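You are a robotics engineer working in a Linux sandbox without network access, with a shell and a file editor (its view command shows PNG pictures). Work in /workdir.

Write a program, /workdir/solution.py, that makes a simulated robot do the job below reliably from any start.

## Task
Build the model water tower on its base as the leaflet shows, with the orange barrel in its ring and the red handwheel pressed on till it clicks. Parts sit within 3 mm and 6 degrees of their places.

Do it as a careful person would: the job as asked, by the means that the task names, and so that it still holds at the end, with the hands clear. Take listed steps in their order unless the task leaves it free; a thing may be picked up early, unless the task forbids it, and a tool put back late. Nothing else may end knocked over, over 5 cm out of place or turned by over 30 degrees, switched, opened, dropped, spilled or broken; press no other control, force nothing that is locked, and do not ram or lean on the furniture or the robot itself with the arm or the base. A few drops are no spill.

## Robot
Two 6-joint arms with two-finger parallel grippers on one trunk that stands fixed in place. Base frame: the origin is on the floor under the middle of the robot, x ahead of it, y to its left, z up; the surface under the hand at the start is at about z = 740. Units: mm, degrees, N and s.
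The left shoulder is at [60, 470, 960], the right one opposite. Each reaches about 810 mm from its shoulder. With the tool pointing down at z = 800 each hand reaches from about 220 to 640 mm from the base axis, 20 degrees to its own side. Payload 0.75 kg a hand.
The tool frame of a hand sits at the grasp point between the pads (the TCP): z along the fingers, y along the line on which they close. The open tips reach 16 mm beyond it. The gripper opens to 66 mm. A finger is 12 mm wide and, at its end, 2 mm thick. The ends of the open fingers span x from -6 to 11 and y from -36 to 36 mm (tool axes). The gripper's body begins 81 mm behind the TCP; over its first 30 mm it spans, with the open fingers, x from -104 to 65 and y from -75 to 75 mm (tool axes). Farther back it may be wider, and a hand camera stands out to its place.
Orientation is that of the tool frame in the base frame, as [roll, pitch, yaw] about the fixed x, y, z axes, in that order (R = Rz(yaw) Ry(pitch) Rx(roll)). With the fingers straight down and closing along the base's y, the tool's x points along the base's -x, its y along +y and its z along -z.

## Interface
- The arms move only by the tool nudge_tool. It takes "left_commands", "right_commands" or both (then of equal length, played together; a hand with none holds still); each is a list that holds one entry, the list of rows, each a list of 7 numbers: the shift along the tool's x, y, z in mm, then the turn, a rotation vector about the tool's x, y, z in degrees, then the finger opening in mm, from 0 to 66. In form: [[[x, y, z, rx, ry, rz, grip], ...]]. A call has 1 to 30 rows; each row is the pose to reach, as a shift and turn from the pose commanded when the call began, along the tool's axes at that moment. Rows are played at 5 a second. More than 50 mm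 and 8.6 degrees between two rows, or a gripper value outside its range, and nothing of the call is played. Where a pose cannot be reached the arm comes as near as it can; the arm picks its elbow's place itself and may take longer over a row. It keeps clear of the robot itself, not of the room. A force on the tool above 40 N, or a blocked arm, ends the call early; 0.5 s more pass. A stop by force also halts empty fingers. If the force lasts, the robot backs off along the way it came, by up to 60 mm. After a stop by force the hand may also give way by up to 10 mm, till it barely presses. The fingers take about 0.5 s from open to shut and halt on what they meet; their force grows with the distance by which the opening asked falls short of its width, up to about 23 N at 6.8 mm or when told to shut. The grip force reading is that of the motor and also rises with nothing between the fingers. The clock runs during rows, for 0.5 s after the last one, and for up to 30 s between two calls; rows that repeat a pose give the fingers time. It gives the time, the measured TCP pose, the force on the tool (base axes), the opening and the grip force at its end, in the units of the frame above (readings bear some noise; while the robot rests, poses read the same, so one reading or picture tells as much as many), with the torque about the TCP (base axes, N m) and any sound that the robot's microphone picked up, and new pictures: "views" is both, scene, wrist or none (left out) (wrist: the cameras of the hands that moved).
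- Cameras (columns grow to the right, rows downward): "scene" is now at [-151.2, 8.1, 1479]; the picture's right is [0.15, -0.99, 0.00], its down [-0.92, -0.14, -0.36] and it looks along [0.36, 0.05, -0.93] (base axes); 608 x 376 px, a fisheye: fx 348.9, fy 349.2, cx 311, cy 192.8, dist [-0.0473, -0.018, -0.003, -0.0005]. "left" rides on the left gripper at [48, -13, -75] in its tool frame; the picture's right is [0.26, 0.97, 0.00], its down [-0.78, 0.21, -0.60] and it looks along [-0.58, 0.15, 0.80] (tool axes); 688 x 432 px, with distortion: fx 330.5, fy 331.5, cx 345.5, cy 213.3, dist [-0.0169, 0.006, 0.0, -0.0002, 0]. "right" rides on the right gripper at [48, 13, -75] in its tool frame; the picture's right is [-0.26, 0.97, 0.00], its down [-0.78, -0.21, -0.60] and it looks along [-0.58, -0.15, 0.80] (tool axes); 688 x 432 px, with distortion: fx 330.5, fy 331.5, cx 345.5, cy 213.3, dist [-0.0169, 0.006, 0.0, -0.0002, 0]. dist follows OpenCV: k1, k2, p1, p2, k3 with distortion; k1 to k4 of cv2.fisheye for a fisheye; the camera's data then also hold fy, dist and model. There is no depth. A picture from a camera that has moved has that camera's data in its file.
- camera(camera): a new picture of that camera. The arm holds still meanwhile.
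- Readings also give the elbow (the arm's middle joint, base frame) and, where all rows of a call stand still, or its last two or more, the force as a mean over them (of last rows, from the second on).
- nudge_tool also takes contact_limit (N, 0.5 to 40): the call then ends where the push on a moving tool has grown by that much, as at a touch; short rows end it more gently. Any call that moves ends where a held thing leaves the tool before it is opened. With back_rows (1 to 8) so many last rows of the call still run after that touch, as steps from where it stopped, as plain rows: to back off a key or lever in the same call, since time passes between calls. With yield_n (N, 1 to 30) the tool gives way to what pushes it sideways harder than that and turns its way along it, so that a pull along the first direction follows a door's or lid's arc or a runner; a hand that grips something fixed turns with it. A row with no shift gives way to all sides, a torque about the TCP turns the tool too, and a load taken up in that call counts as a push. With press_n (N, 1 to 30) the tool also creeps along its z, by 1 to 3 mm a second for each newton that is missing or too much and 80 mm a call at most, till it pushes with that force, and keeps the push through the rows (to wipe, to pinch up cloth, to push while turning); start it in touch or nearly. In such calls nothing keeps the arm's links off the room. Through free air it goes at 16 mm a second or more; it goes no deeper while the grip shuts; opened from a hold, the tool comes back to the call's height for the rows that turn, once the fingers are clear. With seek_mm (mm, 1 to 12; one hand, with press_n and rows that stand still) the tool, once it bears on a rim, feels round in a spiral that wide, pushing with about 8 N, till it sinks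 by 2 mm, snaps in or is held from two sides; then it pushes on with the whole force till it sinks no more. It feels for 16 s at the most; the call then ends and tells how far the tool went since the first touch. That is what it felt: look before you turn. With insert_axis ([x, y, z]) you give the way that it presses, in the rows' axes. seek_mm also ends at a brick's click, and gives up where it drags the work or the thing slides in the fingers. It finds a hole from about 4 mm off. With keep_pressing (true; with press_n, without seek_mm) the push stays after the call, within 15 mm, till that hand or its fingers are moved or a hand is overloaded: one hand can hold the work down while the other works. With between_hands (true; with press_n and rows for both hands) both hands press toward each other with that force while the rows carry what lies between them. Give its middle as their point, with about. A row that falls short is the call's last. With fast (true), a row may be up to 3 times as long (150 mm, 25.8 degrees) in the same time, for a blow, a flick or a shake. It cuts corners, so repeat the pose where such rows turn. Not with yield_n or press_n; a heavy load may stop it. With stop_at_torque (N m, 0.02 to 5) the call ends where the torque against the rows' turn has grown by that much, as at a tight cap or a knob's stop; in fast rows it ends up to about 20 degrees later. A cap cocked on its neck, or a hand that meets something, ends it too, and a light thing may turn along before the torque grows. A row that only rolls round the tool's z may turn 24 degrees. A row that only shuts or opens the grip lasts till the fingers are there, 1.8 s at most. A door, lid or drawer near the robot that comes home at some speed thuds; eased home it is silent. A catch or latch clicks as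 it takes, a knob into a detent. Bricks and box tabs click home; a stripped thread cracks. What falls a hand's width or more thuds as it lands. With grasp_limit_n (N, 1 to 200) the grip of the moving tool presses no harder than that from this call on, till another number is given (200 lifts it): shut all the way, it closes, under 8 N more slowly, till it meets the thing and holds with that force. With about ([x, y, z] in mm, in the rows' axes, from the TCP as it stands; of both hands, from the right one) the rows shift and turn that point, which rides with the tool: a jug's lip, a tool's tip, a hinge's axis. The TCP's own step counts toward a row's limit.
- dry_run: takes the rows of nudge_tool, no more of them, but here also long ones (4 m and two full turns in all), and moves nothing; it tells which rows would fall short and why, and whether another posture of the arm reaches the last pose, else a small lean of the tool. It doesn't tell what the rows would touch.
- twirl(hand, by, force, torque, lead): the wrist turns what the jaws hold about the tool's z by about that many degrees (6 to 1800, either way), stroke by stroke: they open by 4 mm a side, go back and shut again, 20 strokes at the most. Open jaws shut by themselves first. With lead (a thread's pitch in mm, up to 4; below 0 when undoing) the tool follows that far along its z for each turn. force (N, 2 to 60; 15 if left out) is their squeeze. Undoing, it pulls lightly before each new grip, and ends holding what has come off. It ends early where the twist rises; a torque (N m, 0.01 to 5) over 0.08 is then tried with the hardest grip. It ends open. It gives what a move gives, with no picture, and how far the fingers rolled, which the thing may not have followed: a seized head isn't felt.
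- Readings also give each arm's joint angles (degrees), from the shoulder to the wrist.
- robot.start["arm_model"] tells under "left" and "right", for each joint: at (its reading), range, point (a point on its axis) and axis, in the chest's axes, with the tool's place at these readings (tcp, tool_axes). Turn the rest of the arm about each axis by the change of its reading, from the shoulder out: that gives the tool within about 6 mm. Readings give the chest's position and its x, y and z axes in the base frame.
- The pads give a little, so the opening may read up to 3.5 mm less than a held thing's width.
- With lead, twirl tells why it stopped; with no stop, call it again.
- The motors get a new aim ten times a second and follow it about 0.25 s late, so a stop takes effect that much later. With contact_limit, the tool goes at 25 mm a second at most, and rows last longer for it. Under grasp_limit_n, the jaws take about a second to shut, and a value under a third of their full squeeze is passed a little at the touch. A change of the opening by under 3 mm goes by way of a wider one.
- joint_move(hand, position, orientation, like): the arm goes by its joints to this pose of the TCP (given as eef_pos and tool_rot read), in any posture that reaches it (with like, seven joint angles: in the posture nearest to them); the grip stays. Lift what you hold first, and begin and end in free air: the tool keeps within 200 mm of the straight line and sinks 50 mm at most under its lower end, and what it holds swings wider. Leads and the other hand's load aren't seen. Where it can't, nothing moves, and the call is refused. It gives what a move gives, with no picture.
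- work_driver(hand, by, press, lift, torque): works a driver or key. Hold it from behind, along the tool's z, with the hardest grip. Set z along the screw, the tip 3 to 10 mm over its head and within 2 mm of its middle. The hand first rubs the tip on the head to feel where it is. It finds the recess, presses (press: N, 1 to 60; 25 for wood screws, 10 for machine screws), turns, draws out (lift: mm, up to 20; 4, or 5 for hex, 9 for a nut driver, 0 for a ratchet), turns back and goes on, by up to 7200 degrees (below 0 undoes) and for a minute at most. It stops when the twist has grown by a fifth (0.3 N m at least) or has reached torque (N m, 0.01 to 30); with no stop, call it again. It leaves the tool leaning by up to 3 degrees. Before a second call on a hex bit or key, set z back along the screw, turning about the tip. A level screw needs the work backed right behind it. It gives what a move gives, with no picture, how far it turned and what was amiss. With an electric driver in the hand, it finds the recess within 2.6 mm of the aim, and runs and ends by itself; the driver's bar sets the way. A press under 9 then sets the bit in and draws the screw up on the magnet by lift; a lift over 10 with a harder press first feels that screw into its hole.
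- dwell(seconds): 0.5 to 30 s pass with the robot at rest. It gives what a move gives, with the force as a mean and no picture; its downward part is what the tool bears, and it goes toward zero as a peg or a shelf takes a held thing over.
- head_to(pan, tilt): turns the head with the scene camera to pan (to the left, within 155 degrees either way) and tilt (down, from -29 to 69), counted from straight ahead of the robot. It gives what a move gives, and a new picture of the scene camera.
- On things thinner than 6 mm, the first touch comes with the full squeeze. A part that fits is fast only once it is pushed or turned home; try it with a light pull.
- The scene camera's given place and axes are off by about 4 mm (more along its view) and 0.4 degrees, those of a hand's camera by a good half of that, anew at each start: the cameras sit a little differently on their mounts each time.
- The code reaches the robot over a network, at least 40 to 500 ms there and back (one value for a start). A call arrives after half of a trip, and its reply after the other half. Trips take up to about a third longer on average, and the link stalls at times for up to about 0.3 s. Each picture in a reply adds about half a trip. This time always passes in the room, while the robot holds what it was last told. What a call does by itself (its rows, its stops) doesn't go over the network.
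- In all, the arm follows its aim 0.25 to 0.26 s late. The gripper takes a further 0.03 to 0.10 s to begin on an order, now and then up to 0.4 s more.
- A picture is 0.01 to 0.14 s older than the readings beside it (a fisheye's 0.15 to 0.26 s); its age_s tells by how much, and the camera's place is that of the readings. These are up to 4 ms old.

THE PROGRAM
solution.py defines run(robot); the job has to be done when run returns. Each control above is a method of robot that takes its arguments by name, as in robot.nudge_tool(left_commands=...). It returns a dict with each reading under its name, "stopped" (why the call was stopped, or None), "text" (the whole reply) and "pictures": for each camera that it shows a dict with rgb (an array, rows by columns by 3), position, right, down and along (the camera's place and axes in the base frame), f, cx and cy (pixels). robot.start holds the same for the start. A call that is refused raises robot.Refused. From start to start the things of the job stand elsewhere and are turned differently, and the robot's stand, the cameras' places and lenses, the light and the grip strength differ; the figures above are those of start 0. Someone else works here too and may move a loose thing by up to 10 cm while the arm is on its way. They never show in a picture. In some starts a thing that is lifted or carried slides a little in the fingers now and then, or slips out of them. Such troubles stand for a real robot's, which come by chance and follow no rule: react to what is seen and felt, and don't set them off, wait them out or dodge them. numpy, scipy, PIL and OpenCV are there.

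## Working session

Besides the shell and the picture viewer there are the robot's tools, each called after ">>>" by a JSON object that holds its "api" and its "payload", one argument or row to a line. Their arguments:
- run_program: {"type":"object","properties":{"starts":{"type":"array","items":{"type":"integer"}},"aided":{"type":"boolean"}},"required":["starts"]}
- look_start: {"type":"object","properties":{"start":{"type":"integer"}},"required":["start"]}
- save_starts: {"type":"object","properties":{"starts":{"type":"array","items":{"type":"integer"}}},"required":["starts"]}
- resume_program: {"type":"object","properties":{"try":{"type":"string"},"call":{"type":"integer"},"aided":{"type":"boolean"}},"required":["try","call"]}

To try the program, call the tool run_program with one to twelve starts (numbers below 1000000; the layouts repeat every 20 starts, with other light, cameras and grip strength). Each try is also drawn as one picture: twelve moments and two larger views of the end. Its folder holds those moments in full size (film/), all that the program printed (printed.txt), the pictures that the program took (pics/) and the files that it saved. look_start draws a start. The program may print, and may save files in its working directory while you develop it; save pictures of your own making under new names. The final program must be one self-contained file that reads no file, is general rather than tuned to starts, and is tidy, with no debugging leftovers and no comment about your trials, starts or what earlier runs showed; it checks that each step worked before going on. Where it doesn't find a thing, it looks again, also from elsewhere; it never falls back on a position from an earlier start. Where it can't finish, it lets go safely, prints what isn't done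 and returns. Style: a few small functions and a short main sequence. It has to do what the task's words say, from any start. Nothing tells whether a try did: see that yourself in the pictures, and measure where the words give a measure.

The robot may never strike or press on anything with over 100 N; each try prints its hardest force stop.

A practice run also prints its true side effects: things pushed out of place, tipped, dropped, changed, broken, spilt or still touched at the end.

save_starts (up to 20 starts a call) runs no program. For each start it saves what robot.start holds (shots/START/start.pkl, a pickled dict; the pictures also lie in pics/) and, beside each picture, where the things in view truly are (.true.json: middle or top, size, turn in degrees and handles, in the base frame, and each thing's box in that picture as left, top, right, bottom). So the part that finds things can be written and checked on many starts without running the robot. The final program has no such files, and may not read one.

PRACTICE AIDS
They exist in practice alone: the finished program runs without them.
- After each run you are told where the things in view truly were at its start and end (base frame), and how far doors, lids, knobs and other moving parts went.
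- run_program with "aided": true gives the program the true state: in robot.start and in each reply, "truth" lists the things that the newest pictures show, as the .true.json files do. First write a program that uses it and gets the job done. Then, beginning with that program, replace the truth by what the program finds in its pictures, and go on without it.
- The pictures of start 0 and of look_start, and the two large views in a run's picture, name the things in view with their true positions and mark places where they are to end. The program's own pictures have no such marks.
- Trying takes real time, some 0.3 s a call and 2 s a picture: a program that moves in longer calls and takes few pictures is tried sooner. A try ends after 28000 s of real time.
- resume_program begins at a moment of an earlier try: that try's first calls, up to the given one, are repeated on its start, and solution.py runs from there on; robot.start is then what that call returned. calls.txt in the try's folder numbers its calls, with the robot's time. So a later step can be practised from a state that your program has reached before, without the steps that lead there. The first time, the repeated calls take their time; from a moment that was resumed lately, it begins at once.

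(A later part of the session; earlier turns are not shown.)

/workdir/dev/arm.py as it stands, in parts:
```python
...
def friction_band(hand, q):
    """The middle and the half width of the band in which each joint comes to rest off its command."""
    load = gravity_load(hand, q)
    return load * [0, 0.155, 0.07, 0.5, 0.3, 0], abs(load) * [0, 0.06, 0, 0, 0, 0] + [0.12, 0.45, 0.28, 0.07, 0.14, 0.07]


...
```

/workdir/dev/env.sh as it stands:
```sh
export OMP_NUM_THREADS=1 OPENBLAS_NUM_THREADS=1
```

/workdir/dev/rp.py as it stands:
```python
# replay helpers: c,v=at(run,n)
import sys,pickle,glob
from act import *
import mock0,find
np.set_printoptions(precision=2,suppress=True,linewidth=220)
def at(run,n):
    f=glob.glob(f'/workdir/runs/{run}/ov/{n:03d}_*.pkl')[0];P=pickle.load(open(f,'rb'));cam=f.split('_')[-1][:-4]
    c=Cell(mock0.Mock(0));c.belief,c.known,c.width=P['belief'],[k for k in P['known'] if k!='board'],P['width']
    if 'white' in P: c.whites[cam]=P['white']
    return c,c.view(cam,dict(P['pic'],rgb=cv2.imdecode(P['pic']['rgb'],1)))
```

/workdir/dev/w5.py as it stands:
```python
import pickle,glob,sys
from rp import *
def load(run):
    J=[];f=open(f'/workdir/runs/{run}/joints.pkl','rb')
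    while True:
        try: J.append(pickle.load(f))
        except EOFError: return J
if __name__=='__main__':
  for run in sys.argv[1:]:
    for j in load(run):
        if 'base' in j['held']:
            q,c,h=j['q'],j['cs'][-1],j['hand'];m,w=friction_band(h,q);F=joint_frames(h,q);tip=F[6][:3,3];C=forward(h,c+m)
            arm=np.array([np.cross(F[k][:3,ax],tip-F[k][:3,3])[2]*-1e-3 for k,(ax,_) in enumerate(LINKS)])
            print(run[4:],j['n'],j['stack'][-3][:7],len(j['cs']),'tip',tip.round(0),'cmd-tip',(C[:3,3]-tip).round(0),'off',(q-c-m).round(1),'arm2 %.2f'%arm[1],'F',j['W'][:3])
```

```bash
cd /workdir/dev; . ./env.sh; cat > w7.py <<'E'
from w5 import *
run,hand=sys.argv[1:3];a,b=map(int,sys.argv[3:5])
for j in load(run):
    if j['hand']==hand and a<=j['n']<=b:
        q,c,h=j['q'],j['cs'][-1],j['hand'];m,w=friction_band(h,q)
        print(j['n'],j['stack'][-3][:7].ljust(7),str(len(j['cs'])).rjust(2),'dq',(q-j['q0'])[[1,2]].round(1),'side',j['side'][[1,2]].astype(int),'off',(q-c-m).round(1),'half',w[[1,2]].round(1),'q',q[[1,2]].round(0),j['held'])
E
python w7.py 021_start47 right 0 415 | cut -c1-150 | awk 'NR%2==0' | tail -50; grep -n "stopped\|restart" ../runs/021_start47/log.txt | head -20
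```

```text
6 travel  15 dq [ 65.  -45.7] side [ 1 -1] off [-0.3 -1.3  0.4 -0.2  0.5 -0.2] half [1.1 0.3] q [42. 64.] []
18 travel  15 dq [ 65.1 -45.5] side [ 1 -1] off [-0.3 -1.3  0.3 -0.1  0.6 -0.4] half [1.1 0.3] q [41. 65.] []
22 travel  21 dq [11.   3.5] side [1 1] off [-0.3 -1.5 -0.1  0.7 -0.2 -0.3] half [1.1 0.3] q [54. 68.] []
32 travel  13 dq [ 59.8 -34.3] side [ 1 -1] off [ 0.1 -1.1  0.6 -0.3  0.2  0.5] half [1.  0.3] q [36. 75.] []
36 travel  28 dq [ 3.4 -6.5] side [ 1 -1] off [ 0.1 -1.3  0.5 -0.1 -0.   0.3] half [1.1 0.3] q [48. 51.] []
40 travel  12 dq [ 52.  -18.7] side [ 1 -1] off [-0.  -1.1  0.3 -0.1  0.7 -0. ] half [1.  0.3] q [29. 91.] []
44 travel  17 dq [-70.9  54.9] side [-1  1] off [ 0.4  1.3 -1.  -0.1 -0.   0.7] half [0.6 0.3] q [-23. 109.] []
48 travel  15 dq [-63.5  37.8] side [-1  1] off [ 0.4  0.9 -0.8  0.1  0.  -0. ] half [0.6 0.3] q [-23. 109.] []
55 travel  13 dq [-2.2  1.3] side [-1  1] off [-0.2  1.1 -0.3  0.  -0.  -0.3] half [1.  0.3] q [28. 99.] []
59 travel  12 dq [ 61.8 -24. ] side [ 1 -1] off [ 0.3 -1.2  0.4 -0.   0.   0.5] half [1.  0.3] q [38. 86.] []
63 travel  24 dq [-61.   24.6] side [-1  1] off [ 0.1  1.  -0.6 -0.2 -0.2  0. ] half [0.6 0.3] q [-23. 110.] []
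98 travel  15 dq [-64.4  45. ] side [-1  1] off [ 0.5  1.1 -0.4  0.  -0.4  0.5] half [0.6 0.3] q [-23. 110.] []
124 travel  16 dq [-70.5  57.4] side [-1  1] off [ 0.9  1.6 -0.2 -0.1 -0.6  0.6] half [0.6 0.3] q [-23. 110.] []
148 travel  16 dq [-70.7  58.4] side [-1  1] off [ 0.9  2.3  0.1 -0.2 -1.   0.7] half [0.6 0.3] q [-22. 111.] []
185 travel  16 dq [-68.4  54.8] side [-1  1] off [ 1.1  3.1 -0.1 -0.4 -1.1  0.6] half [0.6 0.3] q [-21. 111.] []
225 travel   4 dq [-3.1 -1.8] side [-1 -1] off [-0.   3.7 -0.5  1.2 -0.3 -0.8] half [1.1 0.3] q [38. 79.] []
260 travel  20 dq [ 73.3 -39.1] side [ 1 -1] off [-0.1  1.4 -0.9 -0.4  0.6  0.8] half [1.1 0.3] q [51. 72.] []
301 travel  16 dq [-72.1  57. ] side [-1  1] off [ 1.1  2.9  0.1 -0.4 -1.3  0.6] half [0.6 0.3] q [-22. 111.] []
351 travel   4 dq [-3.4 -2. ] side [-1 -1] off [-0.1  3.6 -0.6  0.9 -0.3 -0.6] half [1.  0.3] q [30. 92.] []
375 travel  17 dq [ 66.7 -46. ] side [ 1 -1] off [-0.3  0.8 -0.2  1.2 -0.2 -0.8] half [1.1 0.3] q [45. 65.] []
401 travel  18 dq [8.7 4.6] side [-1  1] off [ 0.2  3.7 -2.2 -0.6  0.3  0.7] half [1.1 0.3] q [54. 62.] []
406 set_gri  3 dq [-0.1  0.1] side [-1  1] off [ 0.3  3.6 -1.3 -0.6 -0.1  0.5] half [1.  0.3] q [37. 91.] []
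409 slide    2 dq [ 2.8 -1.9] side [ 1 -1] off [ 0.1  1.5 -1.  -0.9  0.6  1.1] half [1.  0.3] q [42. 88.] []
412 slide    2 dq [ 0.1 -0.2] side [-1  1] off [ 0.1  3.1 -1.3 -0.9  0.2  0.9] half [1.1 0.3] q [44. 86.] []
414 slide    2 dq [-0.1  0.1] side [-1  1] off [ 0.3  2.9 -0.9  0.2 -0.4  0.2] half [1.1 0.3] q [43. 87.] []
1:   0.0 #0  restart left
2:   1.1 #1  restart right
11:  18.8 #7    KEYS ['stopped', 'text', 'taken', 'pictures']
141: 266.5 #88      restart left
142: 267.3 #89      !! Trouble the left arm was stopped: stopped in row 12 (left hand): the arm was blocked; the commanded pose is now the measured one
146: 269.0 #90       restart left
147: 269.8 #91       !! Trouble the left arm was stopped: stopped in row 4 (left hand): the arm was blocked; the commanded pose is now the measured one
152: 274.1 #94    !! Trouble the left arm was stopped: stopped in row 12 (left hand): the arm was blocked; the commanded pose is now the measured one
178: 310.2 #111      restart left
179: 311.0 #112      !! Trouble the left arm was stopped: stopped in row 12 (left hand): the arm was blocked; the commanded pose is now the measured one
183: 312.7 #113       restart left
184: 313.5 #114       !! Trouble the left arm was stopped: stopped in row 4 (left hand): the arm was blocked; the commanded pose is now the measured one
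189: 317.7 #117    !! Trouble the left arm was stopped: stopped in row 12 (left hand): the arm was blocked; the commanded pose is now the measured one
216: 350.8 #135      restart left
217: 351.6 #136      !! Trouble the left arm was stopped: stopped in row 12 (left hand): the arm was blocked; the commanded pose is now the measured one
221: 353.2 #137       restart left
222: 354.0 #138       !! Trouble the left arm was stopped: stopped in row 4 (left hand): the arm was blocked; the commanded pose is now the measured one
227: 358.2 #141    !! Trouble the left arm was stopped: stopped in row 12 (left hand): the arm was blocked; the commanded pose is now the measured one
254: 392.4 #159      restart left
255: 393.2 #160      !! Trouble the left arm was stopped: stopped in row 12 (left hand): the arm was blocked; the commanded pose is now the measured one
```

```bash
cd /workdir/dev; . ./env.sh; cat > w8.py <<'E'
from w5 import *
for run in sys.argv[1:]:
  for h in HANDS:
    E=[]
    for j in load(run):
        if j['hand']==h and j['stack'][-3]=='travel':
            q,c=j['q'],j['cs'][-1];m,w=friction_band(h,q);E.append(np.r_[q-c-m+j['side']*w,j['n']])
    E=np.array(E);print(run[4:],h,len(E),'mean',E[:,:6].mean(0).round(1),'sd',E[:,:6].std(0).round(1),'max',abs(E[:,:6]).max(0).round(1))
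E
python w8.py 020_start1 020_start5 020_start9 020_start11 021_start42 021_start44 021_start45 021_start48 021_start49 021_start50 021_start51 022_start45 022_start53 | cut -c1-170; grep -c "was stopped" ../runs/02[01]*/log.txt
```

```text
start1 left 68 mean [-0.  -0.  -0.   0.   0.  -0.1] sd [0.1 0.4 0.3 0.3 0.2 0.3] max [0.6 2.7 0.8 0.9 0.6 0.8]
start1 right 74 mean [ 0.  -0.   0.1  0.   0.   0. ] sd [0.2 0.3 0.4 0.2 0.3 0.3] max [0.7 0.9 1.6 0.6 0.8 1. ]
start5 left 69 mean [ 0.1  0.6 -0.5 -0.2  0.3  0. ] sd [0.2 0.6 0.6 0.4 0.3 0.5] max [0.4 1.5 1.7 1.1 1.  1. ]
start5 right 62 mean [-0.1  0.   0.3 -1.6  0.3 -1.4] sd [ 2.3  0.8  1.   8.9  1.8 36.5] max [ 15.1   3.6   6.7  51.   13.8 242.9]
start9 left 174 mean [-0.   0.4 -0.2 -0.1 -0.   0. ] sd [0.2 0.5 0.4 0.2 0.3 0.3] max [1.1 1.9 1.2 0.6 0.9 1.2]
start9 right 174 mean [ 0.2 -0.   0.1  0.   0.  -0.1] sd [0.7 1.2 1.3 0.5 0.5 2.3] max [ 4.6 14.3 15.3  4.3  6.5 20.1]
start11 left 180 mean [ 0.   0.1 -0.3  0.1  0.3  0.2] sd [0.2 0.4 0.6 0.2 0.4 0.3] max [0.8 1.3 1.4 1.2 1.2 1.4]
start11 right 170 mean [ 0.1 -0.2  0.3 -0.  -0.1 -0. ] sd [0.3 2.2 3.  0.5 0.5 4.1] max [ 2.8 28.6 39.4  5.7  5.3 38.7]
start42 left 59 mean [ 0.1 -0.2  0.5 -0.1 -0.2  0.3] sd [0.2 0.4 0.6 0.3 0.3 0.4] max [0.8 1.3 2.5 0.8 1.1 1.2]
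start42 right 85 mean [-0.   0.1  0.1 -0.   0.  -0. ] sd [0.2 1.1 0.4 0.2 0.3 0.3] max [0.5 6.8 2.  0.8 1.  0.8]
start44 left 48 mean [-0.3  0.9 -0.1 -0.4 -0.   0.1] sd [0.3 0.7 0.5 0.5 0.3 0.3] max [0.8 1.9 1.3 1.6 0.7 0.8]
start44 right 38 mean [0.  0.6 0.  0.  0.  0.1] sd [0.2 1.8 0.4 0.2 0.4 0.4] max [0.6 6.6 1.  0.5 1.1 2.1]
start45 left 104 mean [ 0.   1.4 -0.4 -0.2  0.   0.1] sd [0.2 0.7 0.4 0.5 0.3 0.5] max [0.6 2.5 1.5 1.6 0.9 1.2]
start45 right 86 mean [-0.   0.2  0.1  0.1 -0.   0. ] sd [0.2 1.2 0.4 0.3 0.3 0.5] max [0.5 6.5 1.1 0.9 0.9 2.1]
start48 left 113 mean [-0.1  0.5 -0.2  0.1  0.2 -0. ] sd [0.2 1.2 0.5 0.5 0.4 0.5] max [0.8 6.5 1.4 2.5 1.  2.4]
start48 right 85 mean [ 0.5  0.4  0.  -0.4 -0.1  1. ] sd [ 5.6  1.8  0.5  5.9  1.1 11.5] max [ 52.1  13.1   1.5  54.1   9.  106.7]
start49 left 69 mean [-0.1  1.1 -0.8 -0.2  0.5  0.1] sd [0.2 0.8 0.7 0.7 0.5 0.7] max [0.6 2.6 2.4 2.4 1.8 2.1]
start49 right 60 mean [-0.   0.4  0.  -0.   0.  -0. ] sd [0.2 1.6 0.3 0.3 0.2 0.4] max [0.5 6.5 0.8 1.2 0.8 1.6]
start50 left 94 mean [ 0.1  0.2  0.2  0.1 -0.1  0.1] sd [0.2 0.3 0.4 0.2 0.3 0.3] max [0.6 0.9 1.5 0.6 0.9 0.8]
start50 right 115 mean [-0.   0.   0.1 -0.  -0.1  0. ] sd [0.2 0.6 0.4 0.2 0.3 0.3] max [0.5 6.1 1.  0.6 0.7 0.8]
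start51 left 46 mean [-0.1  0.5 -0.2 -0.   0.   0. ] sd [0.2 0.6 0.5 0.5 0.2 0.5] max [0.6 1.5 1.3 1.6 0.7 1.5]
start51 right 89 mean [-0.   0.3  0.  -0.  -0.   0. ] sd [0.1 1.3 0.3 0.2 0.2 0.4] max [0.3 6.4 0.8 0.5 0.6 1.3]
start45 left 22 mean [ 0.1  0.  -0.   0.   0.   0. ] sd [0.1 0.2 0.3 0.2 0.3 0.3] max [0.3 0.6 0.8 0.4 0.7 0.7]
start45 right 36 mean [ 0.   0.   0.1 -0.   0.   0. ] sd [0.2 0.4 0.3 0.2 0.3 0.3] max [0.6 0.6 0.8 0.5 0.6 0.6]
start53 left 34 mean [ 0.  -0.1  0.   0.   0.  -0. ] sd [0.1 0.2 0.2 0.2 0.2 0.3] max [0.2 0.4 0.5 0.6 0.5 0.8]
start53 right 35 mean [ 0.  -0.1  0.1 -0.1 -0.   0.1] sd [0.1 0.2 0.3 0.1 0.2 0.2] max [0.2 0.5 0.9 0.4 0.5 0.6]
../runs/020_start1/log.txt:0
../runs/020_start11/log.txt:2
../runs/020_start5/log.txt:1
../runs/020_start9/log.txt:3
../runs/021_start42/log.txt:6
../runs/021_start44/log.txt:10
../runs/021_start45/log.txt:9
../runs/021_start47/log.txt:12
../runs/021_start48/log.txt:12
../runs/021_start49/log.txt:12
../runs/021_start50/log.txt:3
../runs/021_start51/log.txt:12
```

```bash
cd /workdir/runs; grep -h "was stopped" 021_start*/log.txt | grep -v "row 1[0-3] \|row 4 " | cut -c1-220; grep -n "was stopped" 021_start48/log.txt | tail -3 | cut -c1-200; grep -n "was stopped" 021_start44/log.txt | tail -3| cut -c1-200
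```

```text
251: 388.7 #158      !! Trouble the left arm was stopped: stopped in row 13 (left hand): the arm was blocked; the commanded pose is now the measured one
256: 391.3 #160       !! Trouble the left arm was stopped: stopped in row 4 (left hand): the arm was blocked; the commanded pose is now the measured one
261: 395.4 #163    !! Trouble the left arm was stopped: stopped in row 13 (left hand): the arm was blocked; the commanded pose is now the measured one
260: 449.3 #166      !! Trouble the right arm was stopped: stopped in row 12 (right hand): the arm was blocked; the commanded pose is now the measured one
265: 452.4 #168       !! Trouble the right arm was stopped: stopped in row 4 (right hand): the arm was blocked; the commanded pose is now the measured one
270: 457.5 #171    !! Trouble the right arm was stopped: stopped in row 12 (right hand): the arm was blocked; the commanded pose is now the measured one
```

```bash
cd /workdir/dev; . ./env.sh; cat > w9.py <<'E'
from w5 import *
run,h=sys.argv[1:3]
for j in load(run):
    if j['hand']==h:
        q,c=j['q'],j['cs'][-1];m,w=friction_band(h,q)
        if abs(q-c-m).max()>8: print(j['n'],j['stack'][-4:-1],len(j['cs']),'q0',j['q0'].round(0),'c',c.round(0),'q',q.round(0),j['held'])
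E
python w9.py 021_start48 right; python w9.py 020_start5 right;  python w9.py 020_start9 right; python w9.py 020_start11 right; head -5 ../runs/021_start48/calls.txt | cut -c1-300
```

```text
684 ['carry', 'travel', 'follow'] 24 q0 [ 63.  49.  52. -34.  60.  62.] c [ -9.  58.  52.  46.  73. -87.] q [44. 47. 53. -9. 64. 19.] []
107 ['carry', 'travel', 'follow'] 49 q0 [  47.   56.   60.  -25.   43. -123.] c [ 37.  57.  49.  29.  52. 114.] q [  47.   55.   57.  -21.   53. -129.] ['base']
414 ['carry', 'travel', 'follow'] 35 q0 [ 20.  59.  48. -27.  78. 107.] c [ 37.  50.  42.  30.  68. -68.] q [ 22.  54.  46. -21.  81.  86.] []
534 ['close_up', 'travel', 'follow'] 11 q0 [-15.  15.  88.  -1.  80. -70.] c [-22. -11. 119.  -2.  72. -11.] q [-18.  -7. 115.   0.  73. -22.] []
573 ['close_up', 'travel', 'follow'] 15 q0 [-16.  -0. 108.  -0.  73. -34.] c [-15. -17. 124.  -2.  73.  66.] q [-13. -14. 123.  -1.  73.  47.] []
607 ['close_up', 'travel', 'follow'] 6 q0 [-11. -11. 120.  -1.  72.  75.] c [-13.   5. 101.   5.  64.  55.] q [-11.  -8. 117.   1.  71.  75.] []
415 ['close_up', 'travel', 'follow'] 10 q0 [-10. -12. 121.  -2.  69.  84.] c [-9. 32. 60.  7. 77. 33.] q [ -8.   4. 100.   1.  72.  68.] []
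451 ['close_up', 'travel', 'follow'] 22 q0 [-20.  -7. 115.  -1.  69. -74.] c [-13. -16. 123.  -3.  69.  80.] q [-13. -13. 122.  -2.  69.  41.] []
1 1.1 s joint_move
2 2.1 s joint_move
3 5.1 s nudge_tool
4 7.9 s nudge_tool
5 9.1 s head_to
```

```bash
cd /workdir/runs; grep -n " #68[0-9] " 021_start48/log.txt | cut -c1-200;  awk '/install platform/{p=1} /CHECKPOINT platform/{p=0} p' 021_start48/log.txt | grep -v "travel\|grip \|relax" | cut -c1-170 | sed -n 1,50p
```

```text
1057:1174.7 #681      see 680_left frame False m0.33 n450 d[-0.   0.7 -0.2  0.1  0.2  0.1] sd[1.1 1.1 0.6 0.7 0.7 0.9] 
1058:1174.7 #681      see 680_left leg 1 None m0.00 n0 d[ 0.  0.  0. -0.  0.  0.] sd[1.1 1.1 0.6 0.3 0.2 0.7] 
1059:1174.7 #681      see 680_left leg 2 True m0.73 n64 d[-0.5 -0.1  0.   0.   0.  -0.1] sd[1.1 1.1 0.6 0.2 0.2 0.7] 
1060:1174.7 #681      see 680_left leg 3 False m0.26 n52 d[-0.2 -0.1 -0.   0.   0.   0.1] sd[0.8 0.8 0.6 0.3 0.2 0.6] 
1061:1174.7 #681      see 680_left leg 4 True m0.45 n58 d[-0.7 -0.5  0.   0.   0.  -0.1] sd[0.8 0.8 0.5 0.2 0.1 0.5] 
1062:1174.7 #681      see 681_right frame None m0.00 n0 d[ 0. -0.  0.  0. -0.  0.] sd[1.  1.  0.7 0.7 0.7 0.8] 
1063:1174.7 #681      see 681_right leg 1 None m0.00 n0 d[ 0.  0. -0. -0. -0. -0.] sd[1.  1.  0.7 0.3 0.2 0.6] 
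1064:1174.7 #681      see 681_right leg 2 None m0.00 n0 d[ 0.  0. -0.  0. -0.  0.] sd[0.9 1.  0.7 0.2 0.2 0.4] 
1065:1174.7 #681      see 681_right leg 3 None m0.00 n0 d[ 0. -0.  0.  0. -0. -0.] sd[1.  1.1 0.7 0.3 0.2 0.5] 
1066:1174.7 #681      see 681_right leg 4 None m0.00 n0 d[ 0. -0.  0. -0. -0.  0.] sd[0.9 1.1 0.7 0.2 0.2 0.4] 
1067:1174.7 #681      see 680_left platform False m0.19 n450 d[ 1.6 -0.9 -0.7 -0.8  4.1  2.4] sd[1.6 1.  1.5 1.5 3.1 1.5] 
1068:1174.7 #681      see 681_right platform False m0.19 n450 d[ 1.   0.4  0.1 -0.5  3.2  0.8] sd[1.4 0.6 1.2 1.5 3.1 1.5] 
1069:1174.7 #681      see 680_left platform False m0.34 n450 d[ 9.2 -2.4 -2.8 -0.4  1.6  6. ] sd[3.8 1.8 3.3 3.9 8.1 3.9] 
1070:1174.7 #681      see 681_right platform False m0.22 n450 d[2.1 1.1 3.  2.  0.  0.9] sd[3.8 1.6 3.2 3.9 8.1 3.9] 
1071:1174.7 #681      !! Trouble the platform is not seen in the hand
1072:1174.7 #681    put_down right platform
1073:1174.7 #681     carry right platform
1074:1174.7 #681      travel left
1075:1180.2 #682      travel right
1076:1183.1 #683       restart right
1077:1183.9 #684       !! Trouble the platform slipped out
1078:1183.9 #684    let_go right
1079:1183.9 #684     relax right
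1080:1186.1 #686     grip right 10 -> 10.1
1081:1188.1 #687     slide right by [-16.5  -6.4  46.8] miss [ 0.7  0.8 -2.6] [-0.1  0.  -0.1] F[ 7.1  6.8 -0.5] w10.1
1082:1188.1 #687    !! Trouble the platform is not seen in the hand
1083:1188.1 #687   find platform
1084:1188.1 #687    confirm platform
1085:1188.1 #687     travel right
1086:1193.0 #689     grip right 66 -> 65.9
1067.2 #626  install platform
1067.2 #626   transfer platform 0.0
1067.2 #626    plan platform right lean 50 w49.5 from [ 647.6 -398.3  750.9] 84 tilt 11 to seat [434.9  61.  857.9] 13 0.1s
1067.2 #626    pick right platform [ 49.5 0] 30
1076.3 #630     see 630_right platform True m0.56 n450 d[ 0.2 -1.5 -0.2 -0.2 -0.  -0.1] sd[1.7 1.6 2.1 1.8 1.8 2.1] 
1077.8 #631     slide right by [ 5.7 13.4  3.1] miss [ 1.1 -1.  -2.9] [-0.2 -0.1  0. ] F[ 1.4 -0.1  0.4] w65.9
1077.8 #632     see 632_right platform True m0.52 n450 d[ 0.1 -0.2  0.1  0.   0.4 -0. ] sd[0.3 0.3 0.3 0.1 0.1 0.2] 
1079.0 #633     slide right by [ 1.8 13.6 -8.2] miss [-0.9 -1.6 -8. ] [ 0.1  0.8 -0.2] F[-7.5 -0.8  6.6] w65.7
1079.0 #634     see 634_right platform False m0.19 n450 d[-0.  -0.1 -0.3  0.   0.   0. ] sd[0.3 0.2 0.2 0.1 0.1 0.1] 
1080.1 #635     slide right by [ 3.3 12.6 -2. ] miss [ 3.8 -2.4  0.3] [ 0.4 -0.2 -0.3] F[-4.7 -2.5 10.5] w65.7
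1080.9 #636     slide right by [-3.8  2.4 -0.3] miss [ 3.6 -2.1  0.2] [ 0.1 -0.3 -0.6] F[10.7 -3.   4.6] w65.7
1081.7 #637     slide right by [-3.6  2.1 -0.2] miss [2.9 0.3 0.5] [ 0.1 -0.3 -0.2] F[ 5.7 -1.3  5.6] w65.7
1082.5 #638     slide right by [-2.9 -0.3 -0.5] miss [2.3 0.5 0.5] [-0.1 -0.3 -0.1] F[ 9.3 -2.1  6.5] w65.9
1083.9 #639     lift right platform 30
1085.9 #640      slide right by [ 0.  0. 30.] miss [ -5.7  -0.8 -24.9] [-0.4  2.3  0.4] F[ 4.7 -1.1 -4. ] w47.7
1085.9 #641      see 641_right platform False m0.34 n450 d[-1.7  0.6 -0.2  0.2 -0.  -1.2] sd[1.1 0.6 1.  1.3 2.4 1.2] 
1085.9 #641    insert right platform
1085.9 #641     carry right platform
1093.7 #642     watch right platform 10.6
1098.8 #643     pass_gate right platform 2
1098.8 #645      see 644_left frame False m0.36 n450 d[ 0.6 -0.2 -0.2  0.7  0.3  0.4] sd[1.  1.  0.6 0.7 0.7 0.9] 
1098.8 #645      see 644_left leg 1 None m0.00 n0 d[ 0.  0.  0.  0. -0.  0.] sd[1.1 1.1 0.6 0.3 0.2 0.7] 
1098.8 #645      see 644_left leg 2 True m0.53 n61 d[ 0.3 -1.5  0.  -0.1 -0.   0.4] sd[1.1 1.1 0.5 0.3 0.2 0.7] 
1098.8 #645      see 644_left leg 3 True m0.60 n50 d[-1.  -0.6  0.2 -0.2 -0.1 -0.2] sd[0.9 0.8 0.6 0.3 0.2 0.7] 
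1098.8 #645      see 644_left leg 4 True m0.56 n65 d[ 0.1  0.2 -0.   0.   0.  -0. ] sd[0.5 0.5 0.4 0.2 0.2 0.5] 
1098.8 #645      see 645_right frame None m0.00 n0 d[-0.  0.  0.  0.  0.  0.] sd[0.8 0.8 0.6 0.7 0.7 0.7] 
1098.8 #645      see 645_right leg 1 None m0.60 n22 d[ 0.2  0.1 -0.3  0.5 -0.2  1.3] sd[0.8 0.9 0.6 0.3 0.2 0.5] 
1098.8 #645      see 645_right leg 2 None m0.00 n0 d[ 0. -0.  0.  0. -0.  0.] sd[0.8 0.8 0.6 0.2 0.2 0.4] 
1098.8 #645      see 645_right leg 3 None m0.00 n0 d[ 0.  0.  0. -0.  0.  0.] sd[0.8 0.9 0.6 0.3 0.2 0.5] 
1098.8 #645      see 645_right leg 4 None m0.00 n0 d[ 0. -0.  0. -0. -0.  0.] sd[0.7 0.8 0.5 0.2 0.2 0.4] 
1098.8 #645      see 644_left platform False m0.28 n450 d[-1.3  0.7 -0.1 -0.4  0.1 -1.4] sd[1.5 0.9 1.4 1.6 3.  1.5] 
1098.8 #645      see 645_right platform False m0.32 n450 d[-2.1  0.8 -0.3  0.1  0.1  1.6] sd[1.4 0.7 1.2 1.6 3.  1.5] 
1098.8 #645      see 644_left platform False m0.28 n450 d[-2.   0.1 -0.5  0.4  3.3 -5.1] sd[3.7 1.9 3.3 4.3 7.9 3.9] 
1098.8 #645      see 645_right platform False m0.31 n450 d[-1.8  0.7 -0.3  0.1 -0.2  3. ] sd[3.7 1.8 3.2 4.3 7.9 3.9] 
1098.8 #645      !! Trouble the platform is not seen in the hand
1098.8 #645    put_down right platform
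1098.8 #645     carry right platform
1111.8 #648     see 648_right platform False m0.33 n450 d[-1.6  0.6 -0.6 -0.2 -1.2  2.5] sd[3.7 1.9 3.3 4.4 8.1 4. ] 
1111.8 #648     see 648_right platform False m0.32 n450 d[-1.7  0.7 -0.5 -0.1 -1.4  3.1] sd[ 5.   2.5  4.5  5.9 10.9  5.4] 
1113.3 #649     slide right by [ 3.9 -1.4 10.7] miss [ -2.3   0.7 -10.5] [-0.2  1.1  0.4] F[ 7.7 -1.1 -2.7] w47.7
1114.3 #650     slide right by [ 2.3 -0.7 10.5] miss [ -2.    0.5 -10.8] [-0.2  1.1  0.2] F[ 0.3 -0.6 -2.6] w47.7
1115.3 #651     slide right by [ 2.  -0.5 10.8] miss [ -1.7   0.  -10.6] [-0.2  1.  -0. ] F[-1.4  0.2 -2.9] w47.7
1116.4 #652     slide right by [ 1.7 -0.  10.6] miss [ -1.5   0.1 -10.5] [-0.2  1.   0.1] F[ 2.6 -1.1 -1.7] w47.7
1116.4 #652     sink right platform 3
1118.0 #653      slide right by [  1.5  -0.1 -12.5] miss [ 2.5  0.7 -1.1] [0.6 0.2 0.1] F[-8.7  0.1 11.3] w47.7
1119.0 #654     slide right by [-2.5 -0.7 -1.9] miss [2.9 0.7 1.8] [0.7 0.1 0. ] F[-8.2 -0.1 12. ] w47.7
1119.0 #654     let_go right
1123.0 #657      slide right by [ -7.7 -37.2  32.5] miss [ -3.6   1.8 -18.1] [0.1 1.5 0.7] F[ 0.8  0.6 -3. ] w57.8
1123.0 #657   find platform
1123.0 #657    confirm platform
```

```bash
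cd /workdir/runs; awk '/install ladder/{p=1} p' 021_start50/log.txt | grep -v "travel\|grip \|relax" | cut -c1-165 | sed -n 1,125p
```

```text
 737.3 #358  install ladder
 737.3 #358   transfer ladder 0.0
 737.3 #358    plan ladder left lean 20 w22 from [402.4 149.6 746.8] -89 tilt 0 to seat [385.5 -34.6 753.9] -115 0.1s
 737.3 #358    pick left ladder [ 22 0] 40
 743.6 #360     see 360_left ladder False m0.32 n450 d[-3.1 -5.5 -0.1 -7.6  1.6  1. ] sd[2.8 2.8 2.  2.7 2.7 2.7] 
 743.6 #360     !! Lost the ladder is not where it should be
 743.6 #360   find ladder
 743.6 #360    confirm ladder
 746.4 #362     sight 362_left ladder 0.48[0.61, 0.83, 0.94]@[402, 150, 746] 0.44[0.53, 0.84, 0.98]@[398, 149, 747] 0.42[0.54, 0.81, 0.97]@[398, 149, 743] 2.2s
 758.6 #365     sight 365_right ladder 0.48[0.6, 0.83, 0.95]@[403, 150, 746] 0.47[0.59, 0.83, 0.95]@[403, 150, 745] 0.46[0.59, 0.83, 0.94]@[403, 150, 746] 2.4s
 758.6 #365     see 365_right ladder True m0.58 n450 d[-0.6 -1.   0.2  0.   0.1 -0.9] sd[0.7 0.8 0.9 0.3 0.2 0.8] 
 758.6 #365     -> True
 758.6 #365    -> True
 758.6 #365   find rack
 758.6 #365    confirm rack
 764.3 #367     sight 367_left rack 0.42[0.68, 0.62, 1.0]@[403, 190, 739] 0.42[0.68, 0.62, 1.0]@[403, 190, 739] 0.09[0.14, 0.69, 1.0]@[398, 190, 742] 1.1s
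 767.1 #369     sight 369_right rack 0.39[0.66, 0.59, 1.0]@[404, 191, 738] 0.39[0.66, 0.59, 1.0]@[404, 191, 738] 0.39[0.66, 0.59, 1.0]@[404, 191, 738] 0.8s
 767.1 #369     see 369_right rack True m0.63 n450 d[ 0.7  0.4 -0.7 -0.  -0.  -0. ] sd[0.7 0.6 0.6 0.2 0.2 0.2] 
 767.1 #369     -> True
 767.1 #369    -> True
 767.1 #369   transfer ladder 0.5
 767.1 #369    plan ladder left lean 20 w22 from [402.6 150.  746.6] 91 tilt 5 to seat [385.7 -34.6 754.2] -115 0.1s
 767.1 #369    pick left ladder [ 22 0] 40
 778.5 #372     see 372_left ladder True m0.64 n389 d[-1.2  0.8 -1.8  0.2  0.9 -0.7] sd[2.6 2.6 2.1 1.8 1.8 1.9] 
 781.9 #374     slide left by [  3.1  -2.8 -17.8] miss [ 0.   0.1 -0.2] [ 0.2 -0.1 -0.2] F[ 1.6 -1.   1.7] w38.0
 781.9 #375     see 375_left ladder True m0.41 n450 d[-1.2 -0.5  0.4 -0.1  0.5 -0.1] sd[0.7 0.4 1.4 0.1 0.3 0.3] 
 783.5 #376     slide left by [  4.2   0.1 -15.8] miss [ 0.   0.4 -2.2] [0.3 0.1 0.1] F[-0.8  0.1  2.4] w38.0
 783.5 #377     see 377_left ladder True m0.38 n450 d[-0.1  0.   0.9  0.   0.   0.1] sd[0.4 0.3 1.  0.1 0.2 0.2] 
 785.0 #378     slide left by [  3.9  -0.  -11.4] miss [ 0.  -0.1  0.5] [0.1 0.1 0. ] F[ 0.9 -0.9  2.1] w38.0
 786.6 #379     lift left ladder 40
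 786.6 #380      see 380_left rack True m0.71 n450 d[-0.5 -0.7 -0.2 -0.2  0.   0. ] sd[0.5 0.5 0.4 0.2 0.2 0.1] 
 788.6 #381      slide left by [-11.6   2.4  -0. ] miss [1.7 0.4 0.5] [-0.2 -0.  -0.1] F[ 3.9 -3.2  2. ] w20.8
 791.1 #382      slide left by [-1.7 -0.4 39.5] miss [-0.8  2.6 -5.7] [ 0.3  0.4 -0.1] F[-0.4  0.3 -2.5] w20.8
 791.1 #383      see 383_left ladder True m0.46 n422 d[ 1.8 -2.3  0.6 -0.8 -0.7  0.4] sd[2.7 5.7 1.  2.5 1.2 1.2] 
 791.1 #383      see 383_left rack True m0.60 n450 d[-2.4  1.7 -0.1 -0.   0.  -0.5] sd[0.8 0.8 0.3 0.1 0.1 0.5] 
 791.1 #383    insert left ladder
 791.1 #383     carry left ladder
 794.9 #384     watch left ladder 108.9
 799.1 #385     pass_gate left ladder [108.9 platform] 19
 799.1 #387      see 386_right platform True m0.57 n450 d[ 0.4  0.7 -0.5  0.4 -0.6 -0.4] sd[1.  1.  0.6 0.8 0.7 0.9] 
 799.1 #387      see 387_left platform True m0.52 n450 d[-0.8  0.6  0.  -0.1  0.2  0.2] sd[0.7 0.6 0.5 0.2 0.2 0.2] 
 799.1 #387      see 386_right ladder True m0.77 n450 d[-0.8 -0.8  1.2 -0.3  0.1 -0.3] sd[1.9 4.  1.  1.8 0.9 0.9] 
 799.1 #387      see 387_left ladder True m0.43 n421 d[ 0.4  0.7  0.1  0.1 -0.2  0.3] sd[0.3 0.3 0.4 0.2 0.2 0.4] 
 801.5 #388      slide left by [ -2.3  -0.6 -12.6] miss [ 1.1 -0.4 -3.1] [ 0.3  0.  -0.2] F[  6.7 -10.2   2.8] w20.8
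 802.4 #389      slide left by [-1.1  0.4  3.1] miss [ 0.7  0.1 -2.5] [0.  0.  0.2] F[ 6.  -9.4  3.1] w20.8
 802.4 #391      see 390_right platform True m0.56 n450 d[-0.4 -0.4  0.3 -0.1  0.   0.1] sd[0.3 0.2 0.3 0.2 0.2 0.1] 
 802.4 #391      see 391_left platform True m0.49 n450 d[-0.2  0.1  0.  -0.   0.1  0. ] sd[0.4 0.4 0.4 0.2 0.2 0.1] 
 802.4 #391      see 390_right ladder True m0.75 n450 d[-0.3 -0.4  0.4 -0.   0.1  0.1] sd[1.9 3.9 0.8 1.8 0.9 0.9] 
 802.4 #391      see 391_left ladder True m0.44 n420 d[ 0.3  0.5  0.   0.1 -0.2  0.2] sd[0.3 0.3 0.3 0.2 0.2 0.4] 
 802.4 #391      sink left ladder 102.9
 804.8 #392       slide left by [ -0.5  -0.1 -11.9] miss [-0.6  0.6 -0.9] [ 0.1  0.1 -0.1] F[ 4.5 -9.4  2.3] w20.8
 804.8 #392      sink left ladder 19
 806.8 #393       slide left by [  0.6  -0.6 -16. ] miss [-0.4  0.9 -1.8] [0.3 0.1 0.1] F[ 5.2 -8.6  2.1] w20.8
 808.7 #394       slide left by [  0.4  -0.9 -16. ] miss [-0.1  0.5  0.3] [ 0.1 -0.  -0.1] F[ 3.4 -9.7  0.6] w20.8
 810.7 #395       slide left by [  0.1  -0.5 -16. ] miss [ 0.1 -0.   2.1] [-0.  -0.1  0.1] F[ 0.7 -1.5  1.9] w20.8
 812.4 #396       slide left by [ -0.1   0.  -16. ] miss [ 0.7 -1.1  1.9] [-0.1 -0.2 -0. ] F[ 1.7 -2.3  2.4] w20.8
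 814.1 #397       slide left by [ -0.7   1.1 -16. ] miss [-0.4 -0.4  2.2] [-0.1 -0.1 -0.1] F[ 1.7 -2.   2.1] w20.8
 815.3 #398       slide left by [ 0.4  0.4 -7.7] miss [ 0.1 -1.1  2.7] [-0.2 -0.2 -0.2] F[ 0.5 -1.9  2.6] w20.8
 816.2 #399       slide left by [-0.1  1.1 -2.7] miss [ 0.1 -1.   2.2] [-0.1 -0.2 -0.2] F[ 0.9 -1.3  2. ] w20.8
 818.1 #400       slide left by [-0.1  1.  -5.2] miss [-1.1 -0.2 -3.9] [ 0.3  0.1 -0. ] F[ 1.4 -3.   1. ] w20.8
 818.1 #400     watch left ladder 10
 820.9 #401     pass_gate left ladder [10 base] 2
 820.9 #403      see 402_right base True m0.58 n438 d[-0.2  0.1  0.6  0.1 -0.   0.1] sd[0.6 0.6 0.5 0.2 0.2 0.4] 
 820.9 #403      see 403_left base None m0.00 n0 d[ 0. -0.  0. -0. -0.  0.] sd[0.5 0.5 0.4 0.1 0.1 0.2] 
 820.9 #403      see 402_right ladder True m0.55 n263 d[-0.6  0.2 -0.2 -0.   0.2  0.4] sd[1.9 4.  0.8 1.8 0.9 0.9] 
 820.9 #403      see 403_left ladder True m0.42 n145 d[ 0.5  0.1 -0.3  0.1 -0.1 -0.6] sd[0.6 0.7 0.4 0.4 0.3 0.6] 
 823.2 #404      slide left by [ 1.5 -1.   7.4] miss [ 0.   1.1 -1.9] [ 0.3 -0.  -0.1] F[-1.2  1.  -1.8] w20.8
 824.0 #405      slide left by [-0.  -1.1  1.9] miss [ 0.1  0.6 -0.3] [ 0.2  0.  -0. ] F[-1.1  1.  -2.2] w20.8
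 824.0 #407      see 406_right base True m0.57 n450 d[ 0.2  0.2 -0.2  0.1 -0.  -0. ] sd[0.3 0.3 0.3 0.1 0.1 0.1] 
 824.0 #407      see 407_left base None m0.00 n0 d[-0.  0.  0. -0. -0. -0.] sd[0.4 0.5 0.4 0.1 0.1 0.2] 
 824.0 #407      see 406_right ladder True m0.60 n265 d[-0.7 -0.8 -0.1 -0.4  0.3  0.2] sd[1.9 4.  0.8 1.8 0.9 0.9] 
 824.0 #407      see 407_left ladder True m0.43 n168 d[ 0.6  0.7 -0.2  0.3 -0.2 -0.2] sd[0.6 0.7 0.4 0.4 0.3 0.6] 
 826.0 #408      slide left by [-0.  -0.7 -2.2] miss [ 0.7 -0.7  1.9] [-0.2 -0.2 -0. ] F[ 4.1 -7.4  0.1] w20.8
 826.9 #409      slide left by [-0.7  0.7 -1.9] miss [ 1.   0.8 -2.6] [-0.2  0.2  0.1] F[-1.   0.7  1.7] w20.8
 827.8 #410      slide left by [-1.  -0.8  2.6] miss [ 0.4  0.9 -2.8] [ 0.2 -0.1  0.2] F[-0.8  2.5 -4.1] w20.8
 828.7 #411      slide left by [-0.4 -0.9  2.8] miss [-0.2  0.2 -1.9] [ 0.2 -0.  -0.1] F[ 0.9 -1.3 -2.2] w20.8
 828.7 #411      sink left ladder 4
 830.3 #412       slide left by [ 0.2 -0.2 -9.6] miss [-0.4 -0.4  1.8] [-0.   0.  -0.1] F[ 0.7 -1.1  2.3] w20.8
 830.3 #412      sink left ladder 2
 831.2 #413       slide left by [ 0.4  0.4 -3.8] miss [-0.3 -0.3  1.9] [-0.   0.  -0.1] F[ 0.3 -1.2  2.1] w20.8
 832.3 #414     slide left by [ 0.3  0.3 -4.9] miss [ 0.1 -0.4  2.4] [-0.2 -0.  -0. ] F[ 0.8 -2.4  5. ] w20.8
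 832.3 #414     let_go left
 841.5 #417      slide left by [-16.3   7.6  46.7] miss [ 2.6  1.5 -4.4] [-0.1  0.3  0.2] F[ 4.3 -8.1  0. ] w24.1
 841.5 #418     see 418_right base True m0.62 n449 d[ 0.2 -0.2  0.3 -0.   0.  -0. ] sd[1.4 1.5 0.4 0.1 0.1 1. ] 
 856.2 #421   see 421_left base False m0.25 n450 d[-0.4 -0.   0.3  0.1 -0.1 -0.2] sd[1.  1.  0.5 0.2 0.2 0.5] 
 856.2 #421   see 421_left ladder False m0.13 n432 d[ 2.8 -3.1  1.7  0.6  1.2  0.3] sd[2.3 2.2 3.  1.5 1.5 2.6] 
 861.6 #423   see 423_left base False m0.12 n341 d[-1.2 -1.5 -0.1 -0.1  0.   1.1] sd[1.2 1.2 0.6 0.2 0.2 0.7] 
 861.6 #423   see 423_left ladder False m0.19 n450 d[-0.5  2.  -1.3 -0.2 -1.2  0.7] sd[2.4 2.3 3.  1.5 1.5 2.6] 
 861.6 #423   find ladder
 861.6 #423    confirm ladder
 864.0 #425     sight 425_left ladder 0.28[0.41, 0.71, 0.95]@[439, -64, 739] 0.10[0.28, 0.37, 0.99]@[527, -59, 751] 0.06[0.22, 0.25, 1.0]@[386, -44, 755] 1.6s
 869.5 #427     sight 427_right ladder 0.49[0.89, 0.55, 1.0]@[374, 9, 756] 0.43[0.7, 0.61, 1.0]@[371, 36, 755] 0.43[0.79, 0.54, 1.0]@[372, 23, 755] 1.6s
 877.8 #429     sight 429_left ladder 0.23[0.43, 0.54, 1.0]@[305, -77, 741] 0.08[0.31, 0.25, 1.0]@[305, -128, 764] 0.06[0.3, 0.2, 0.99]@[318, 6, 774] 1.8s
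 883.9 #431     sight 431_left ladder 0.00[0.32, 0.0, 1.0]@[297, -92, 744] 0.5s
 883.9 #431     see 431_left ladder False m0.20 n450 d[-7.9  0.  -8.   0.2  7.3  0.3] sd[5.6 0.7 6.3 0.4 5.6 0.5] 
 883.9 #431     -> False
 895.0 #434    sight 434_scene ladder 0.27[0.43, 0.63, 1.0]@[373, -42, 746] 0.26[0.44, 0.58, 1.0]@[380, -41, 744] 0.25[0.46, 0.56, 0.98]@[382, -41, 743] 2.0s
 895.0 #434    confirm ladder
 900.6 #436     sight 436_right ladder 0.44[0.78, 0.56, 0.99]@[383, -9, 737] 0.18[0.64, 0.28, 1.0]@[396, -5, 750] 0.15[0.6, 0.25, 1.0]@[395, -26, 752] 2.1s
 907.1 #438     sight 438_left ladder 0.01[0.11, 0.12, 1.0]@[361, -16, 765] 0.01[0.08, 0.15, 1.0]@[340, -20, 772] 0.01[0.18, 0.03, 1.0]@[396, -10, 748] 1.0s
 907.1 #438     see 438_left ladder False m0.12 n450 d[-4.1 -0.1  0.4 -0.1  1.4 -0. ] sd[5.3 0.8 1.7 0.2 2.1 0.3] 
 913.6 #440     sight 440_left ladder 0.14[0.39, 0.36, 1.0]@[384, -43, 746] 0.09[0.33, 0.27, 1.0]@[380, -112, 760] 0.06[0.33, 0.19, 1.0]@[411, 23, 768] 1.7s
 913.6 #440     see 440_left ladder False m0.20 n399 d[-8.5 -0.3 -0.2 -0.   4.2 -0. ] sd[5.3 0.9 1.7 0.2 2.1 0.3] 
 920.7 #442     sight 442_right ladder 0.38[0.63, 0.63, 0.96]@[412, -15, 735] 0.27[0.44, 0.62, 1.0]@[413, -19, 744] 0.27[0.41, 0.66, 1.0]@[391, -32, 745] 2.3s
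 920.7 #442     -> False
 920.7 #442    confirm ladder
 925.4 #444     sight 444_right ladder 0.57[0.7, 0.81, 1.0]@[388, -34, 753] 0.33[0.69, 0.48, 1.0]@[391, -28, 748] 0.12[0.53, 0.25, 0.96]@[433, -18, 743] 2.7s
 934.3 #447     sight 447_left ladder 0.05[0.61, 0.08, 1.0]@[381, -55, 765] 0.04[0.64, 0.07, 1.0]@[382, -47, 766] 0.04[0.16, 0.25, 0.96]@[371, -108, 742] 1.2s
 934.3 #447     see 447_left ladder False m0.30 n450 d[-0.5 -0.2  1.3 -0.6 -0.3 -0.7] sd[0.8 0.9 0.9 0.3 0.3 0.6] 
 939.6 #449     sight 449_right ladder 0.48[0.62, 0.78, 1.0]@[391, -19, 749] 0.33[0.59, 0.55, 1.0]@[385, -44, 774] 0.23[0.47, 0.48, 1.0]@[396, -10, 753] 2.0s
 939.6 #449     see 449_right ladder True m0.53 n450 d[-0.7  0.7 -0.  -0.4 -0.3 -0.3] sd[0.6 0.6 0.7 0.3 0.3 0.5] 
 939.6 #449     -> True
 939.6 #449    -> True
 939.6 #449   find base
 939.6 #449    confirm base
 943.9 #451     sight 451_right base 0.16[0.34, 0.46, 1.0]@[439, -59, 741] 0.12[0.28, 0.42, 1.0]@[439, -59, 740] 0.10[0.28, 0.33, 1.0]@[440, -58, 740] 1.2s
 948.4 #453     sight 453_left base 0.05[0.13, 0.35, 1.0]@[439, -60, 739] 0.05[0.13, 0.38, 1.0]@[436, -69, 739] 0.05[0.13, 0.36, 1.0]@[439, -60, 740] 1.3s
 948.4 #453     -> False
 957.8 #456    sight 456_scene base 0.14[0.25, 0.56, 1.0]@[437, -53, 746] 0.14[0.24, 0.57, 1.0]@[439, -54, 744] 0.12[0.22, 0.55, 1.0]@[439, -53, 746] 2.4s
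 957.8 #456    confirm base
 963.4 #458     sight 458_right base 0.17[0.32, 0.54, 1.0]@[439, -60, 739] 0.16[0.29, 0.53, 1.0]@[438, -61, 742] 0.15[0.3, 0.5, 1.0]@[439, -59, 739] 1.0s
 968.4 #460     sight 460_left base 0.05[0.13, 0.38, 1.0]@[439, -58, 740] 0.05[0.13, 0.36, 1.0]@[439, -58, 740] 0.04[0.12, 0.36, 1.0]@[436, -66, 739] 1.3s
 968.4 #460     see 460_left base False m0.10 n351 d[-1.  -0.8 -0.4 -0.2  0.1  0.5] sd[1.  1.  0.9 0.2 0.2 0.2] 
 974.9 #462     sight 462_right base 0.17[0.4, 0.43, 1.0]@[439, -59, 739] 0.17[0.4, 0.43, 1.0]@[439, -59, 739] 0.10[0.33, 0.32, 1.0]@[440, -59, 739] 1.4s
 974.9 #462     see 462_right base True m0.64 n428 d[-0.6  0.7  0.2  0.1 -0.   0. ] sd[0.7 0.6 0.7 0.2 0.2 0.2] 
```

```bash
cd /workdir/dev; . ./env.sh; sed -n '/#414 .*let_go/,/#421/p' ../runs/021_start50/log.txt | cut -c1-160; sed -n 414,424p ../runs/021_start50/calls.txt; python ov.py ../runs/021_start50 2 640 407f 421f 423f 453f
```

```text
 832.3 #414     let_go left
 832.3 #414      relax left
 839.4 #416      grip left 31 -> 24.1
 841.5 #417      slide left by [-16.3   7.6  46.7] miss [ 2.6  1.5 -4.4] [-0.1  0.3  0.2] F[ 4.3 -8.1  0. ] w24.1
 841.5 #418     see 418_right base True m0.62 n449 d[ 0.2 -0.2  0.3 -0.   0.  -0. ] sd[1.4 1.5 0.4 0.1 0.1 1. ] 
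 841.5 #418   travel left
 856.2 #420   grip left 66 -> 24.8
 856.2 #421   see 421_left base False m0.25 n450 d[-0.4 -0.   0.3  0.1 -0.1 -0.2] sd[1.  1.  0.5 0.2 0.2 0.5] 
414 832.3 s nudge_tool
415 833.2 s nudge_tool
416 839.4 s nudge_tool
417 841.5 s nudge_tool
418 841.8 s camera
419 849.0 s nudge_tool
420 856.2 s nudge_tool
421 856.5 s camera
422 861.6 s nudge_tool
423 861.9 s camera
424 864.0 s nudge_tool
```

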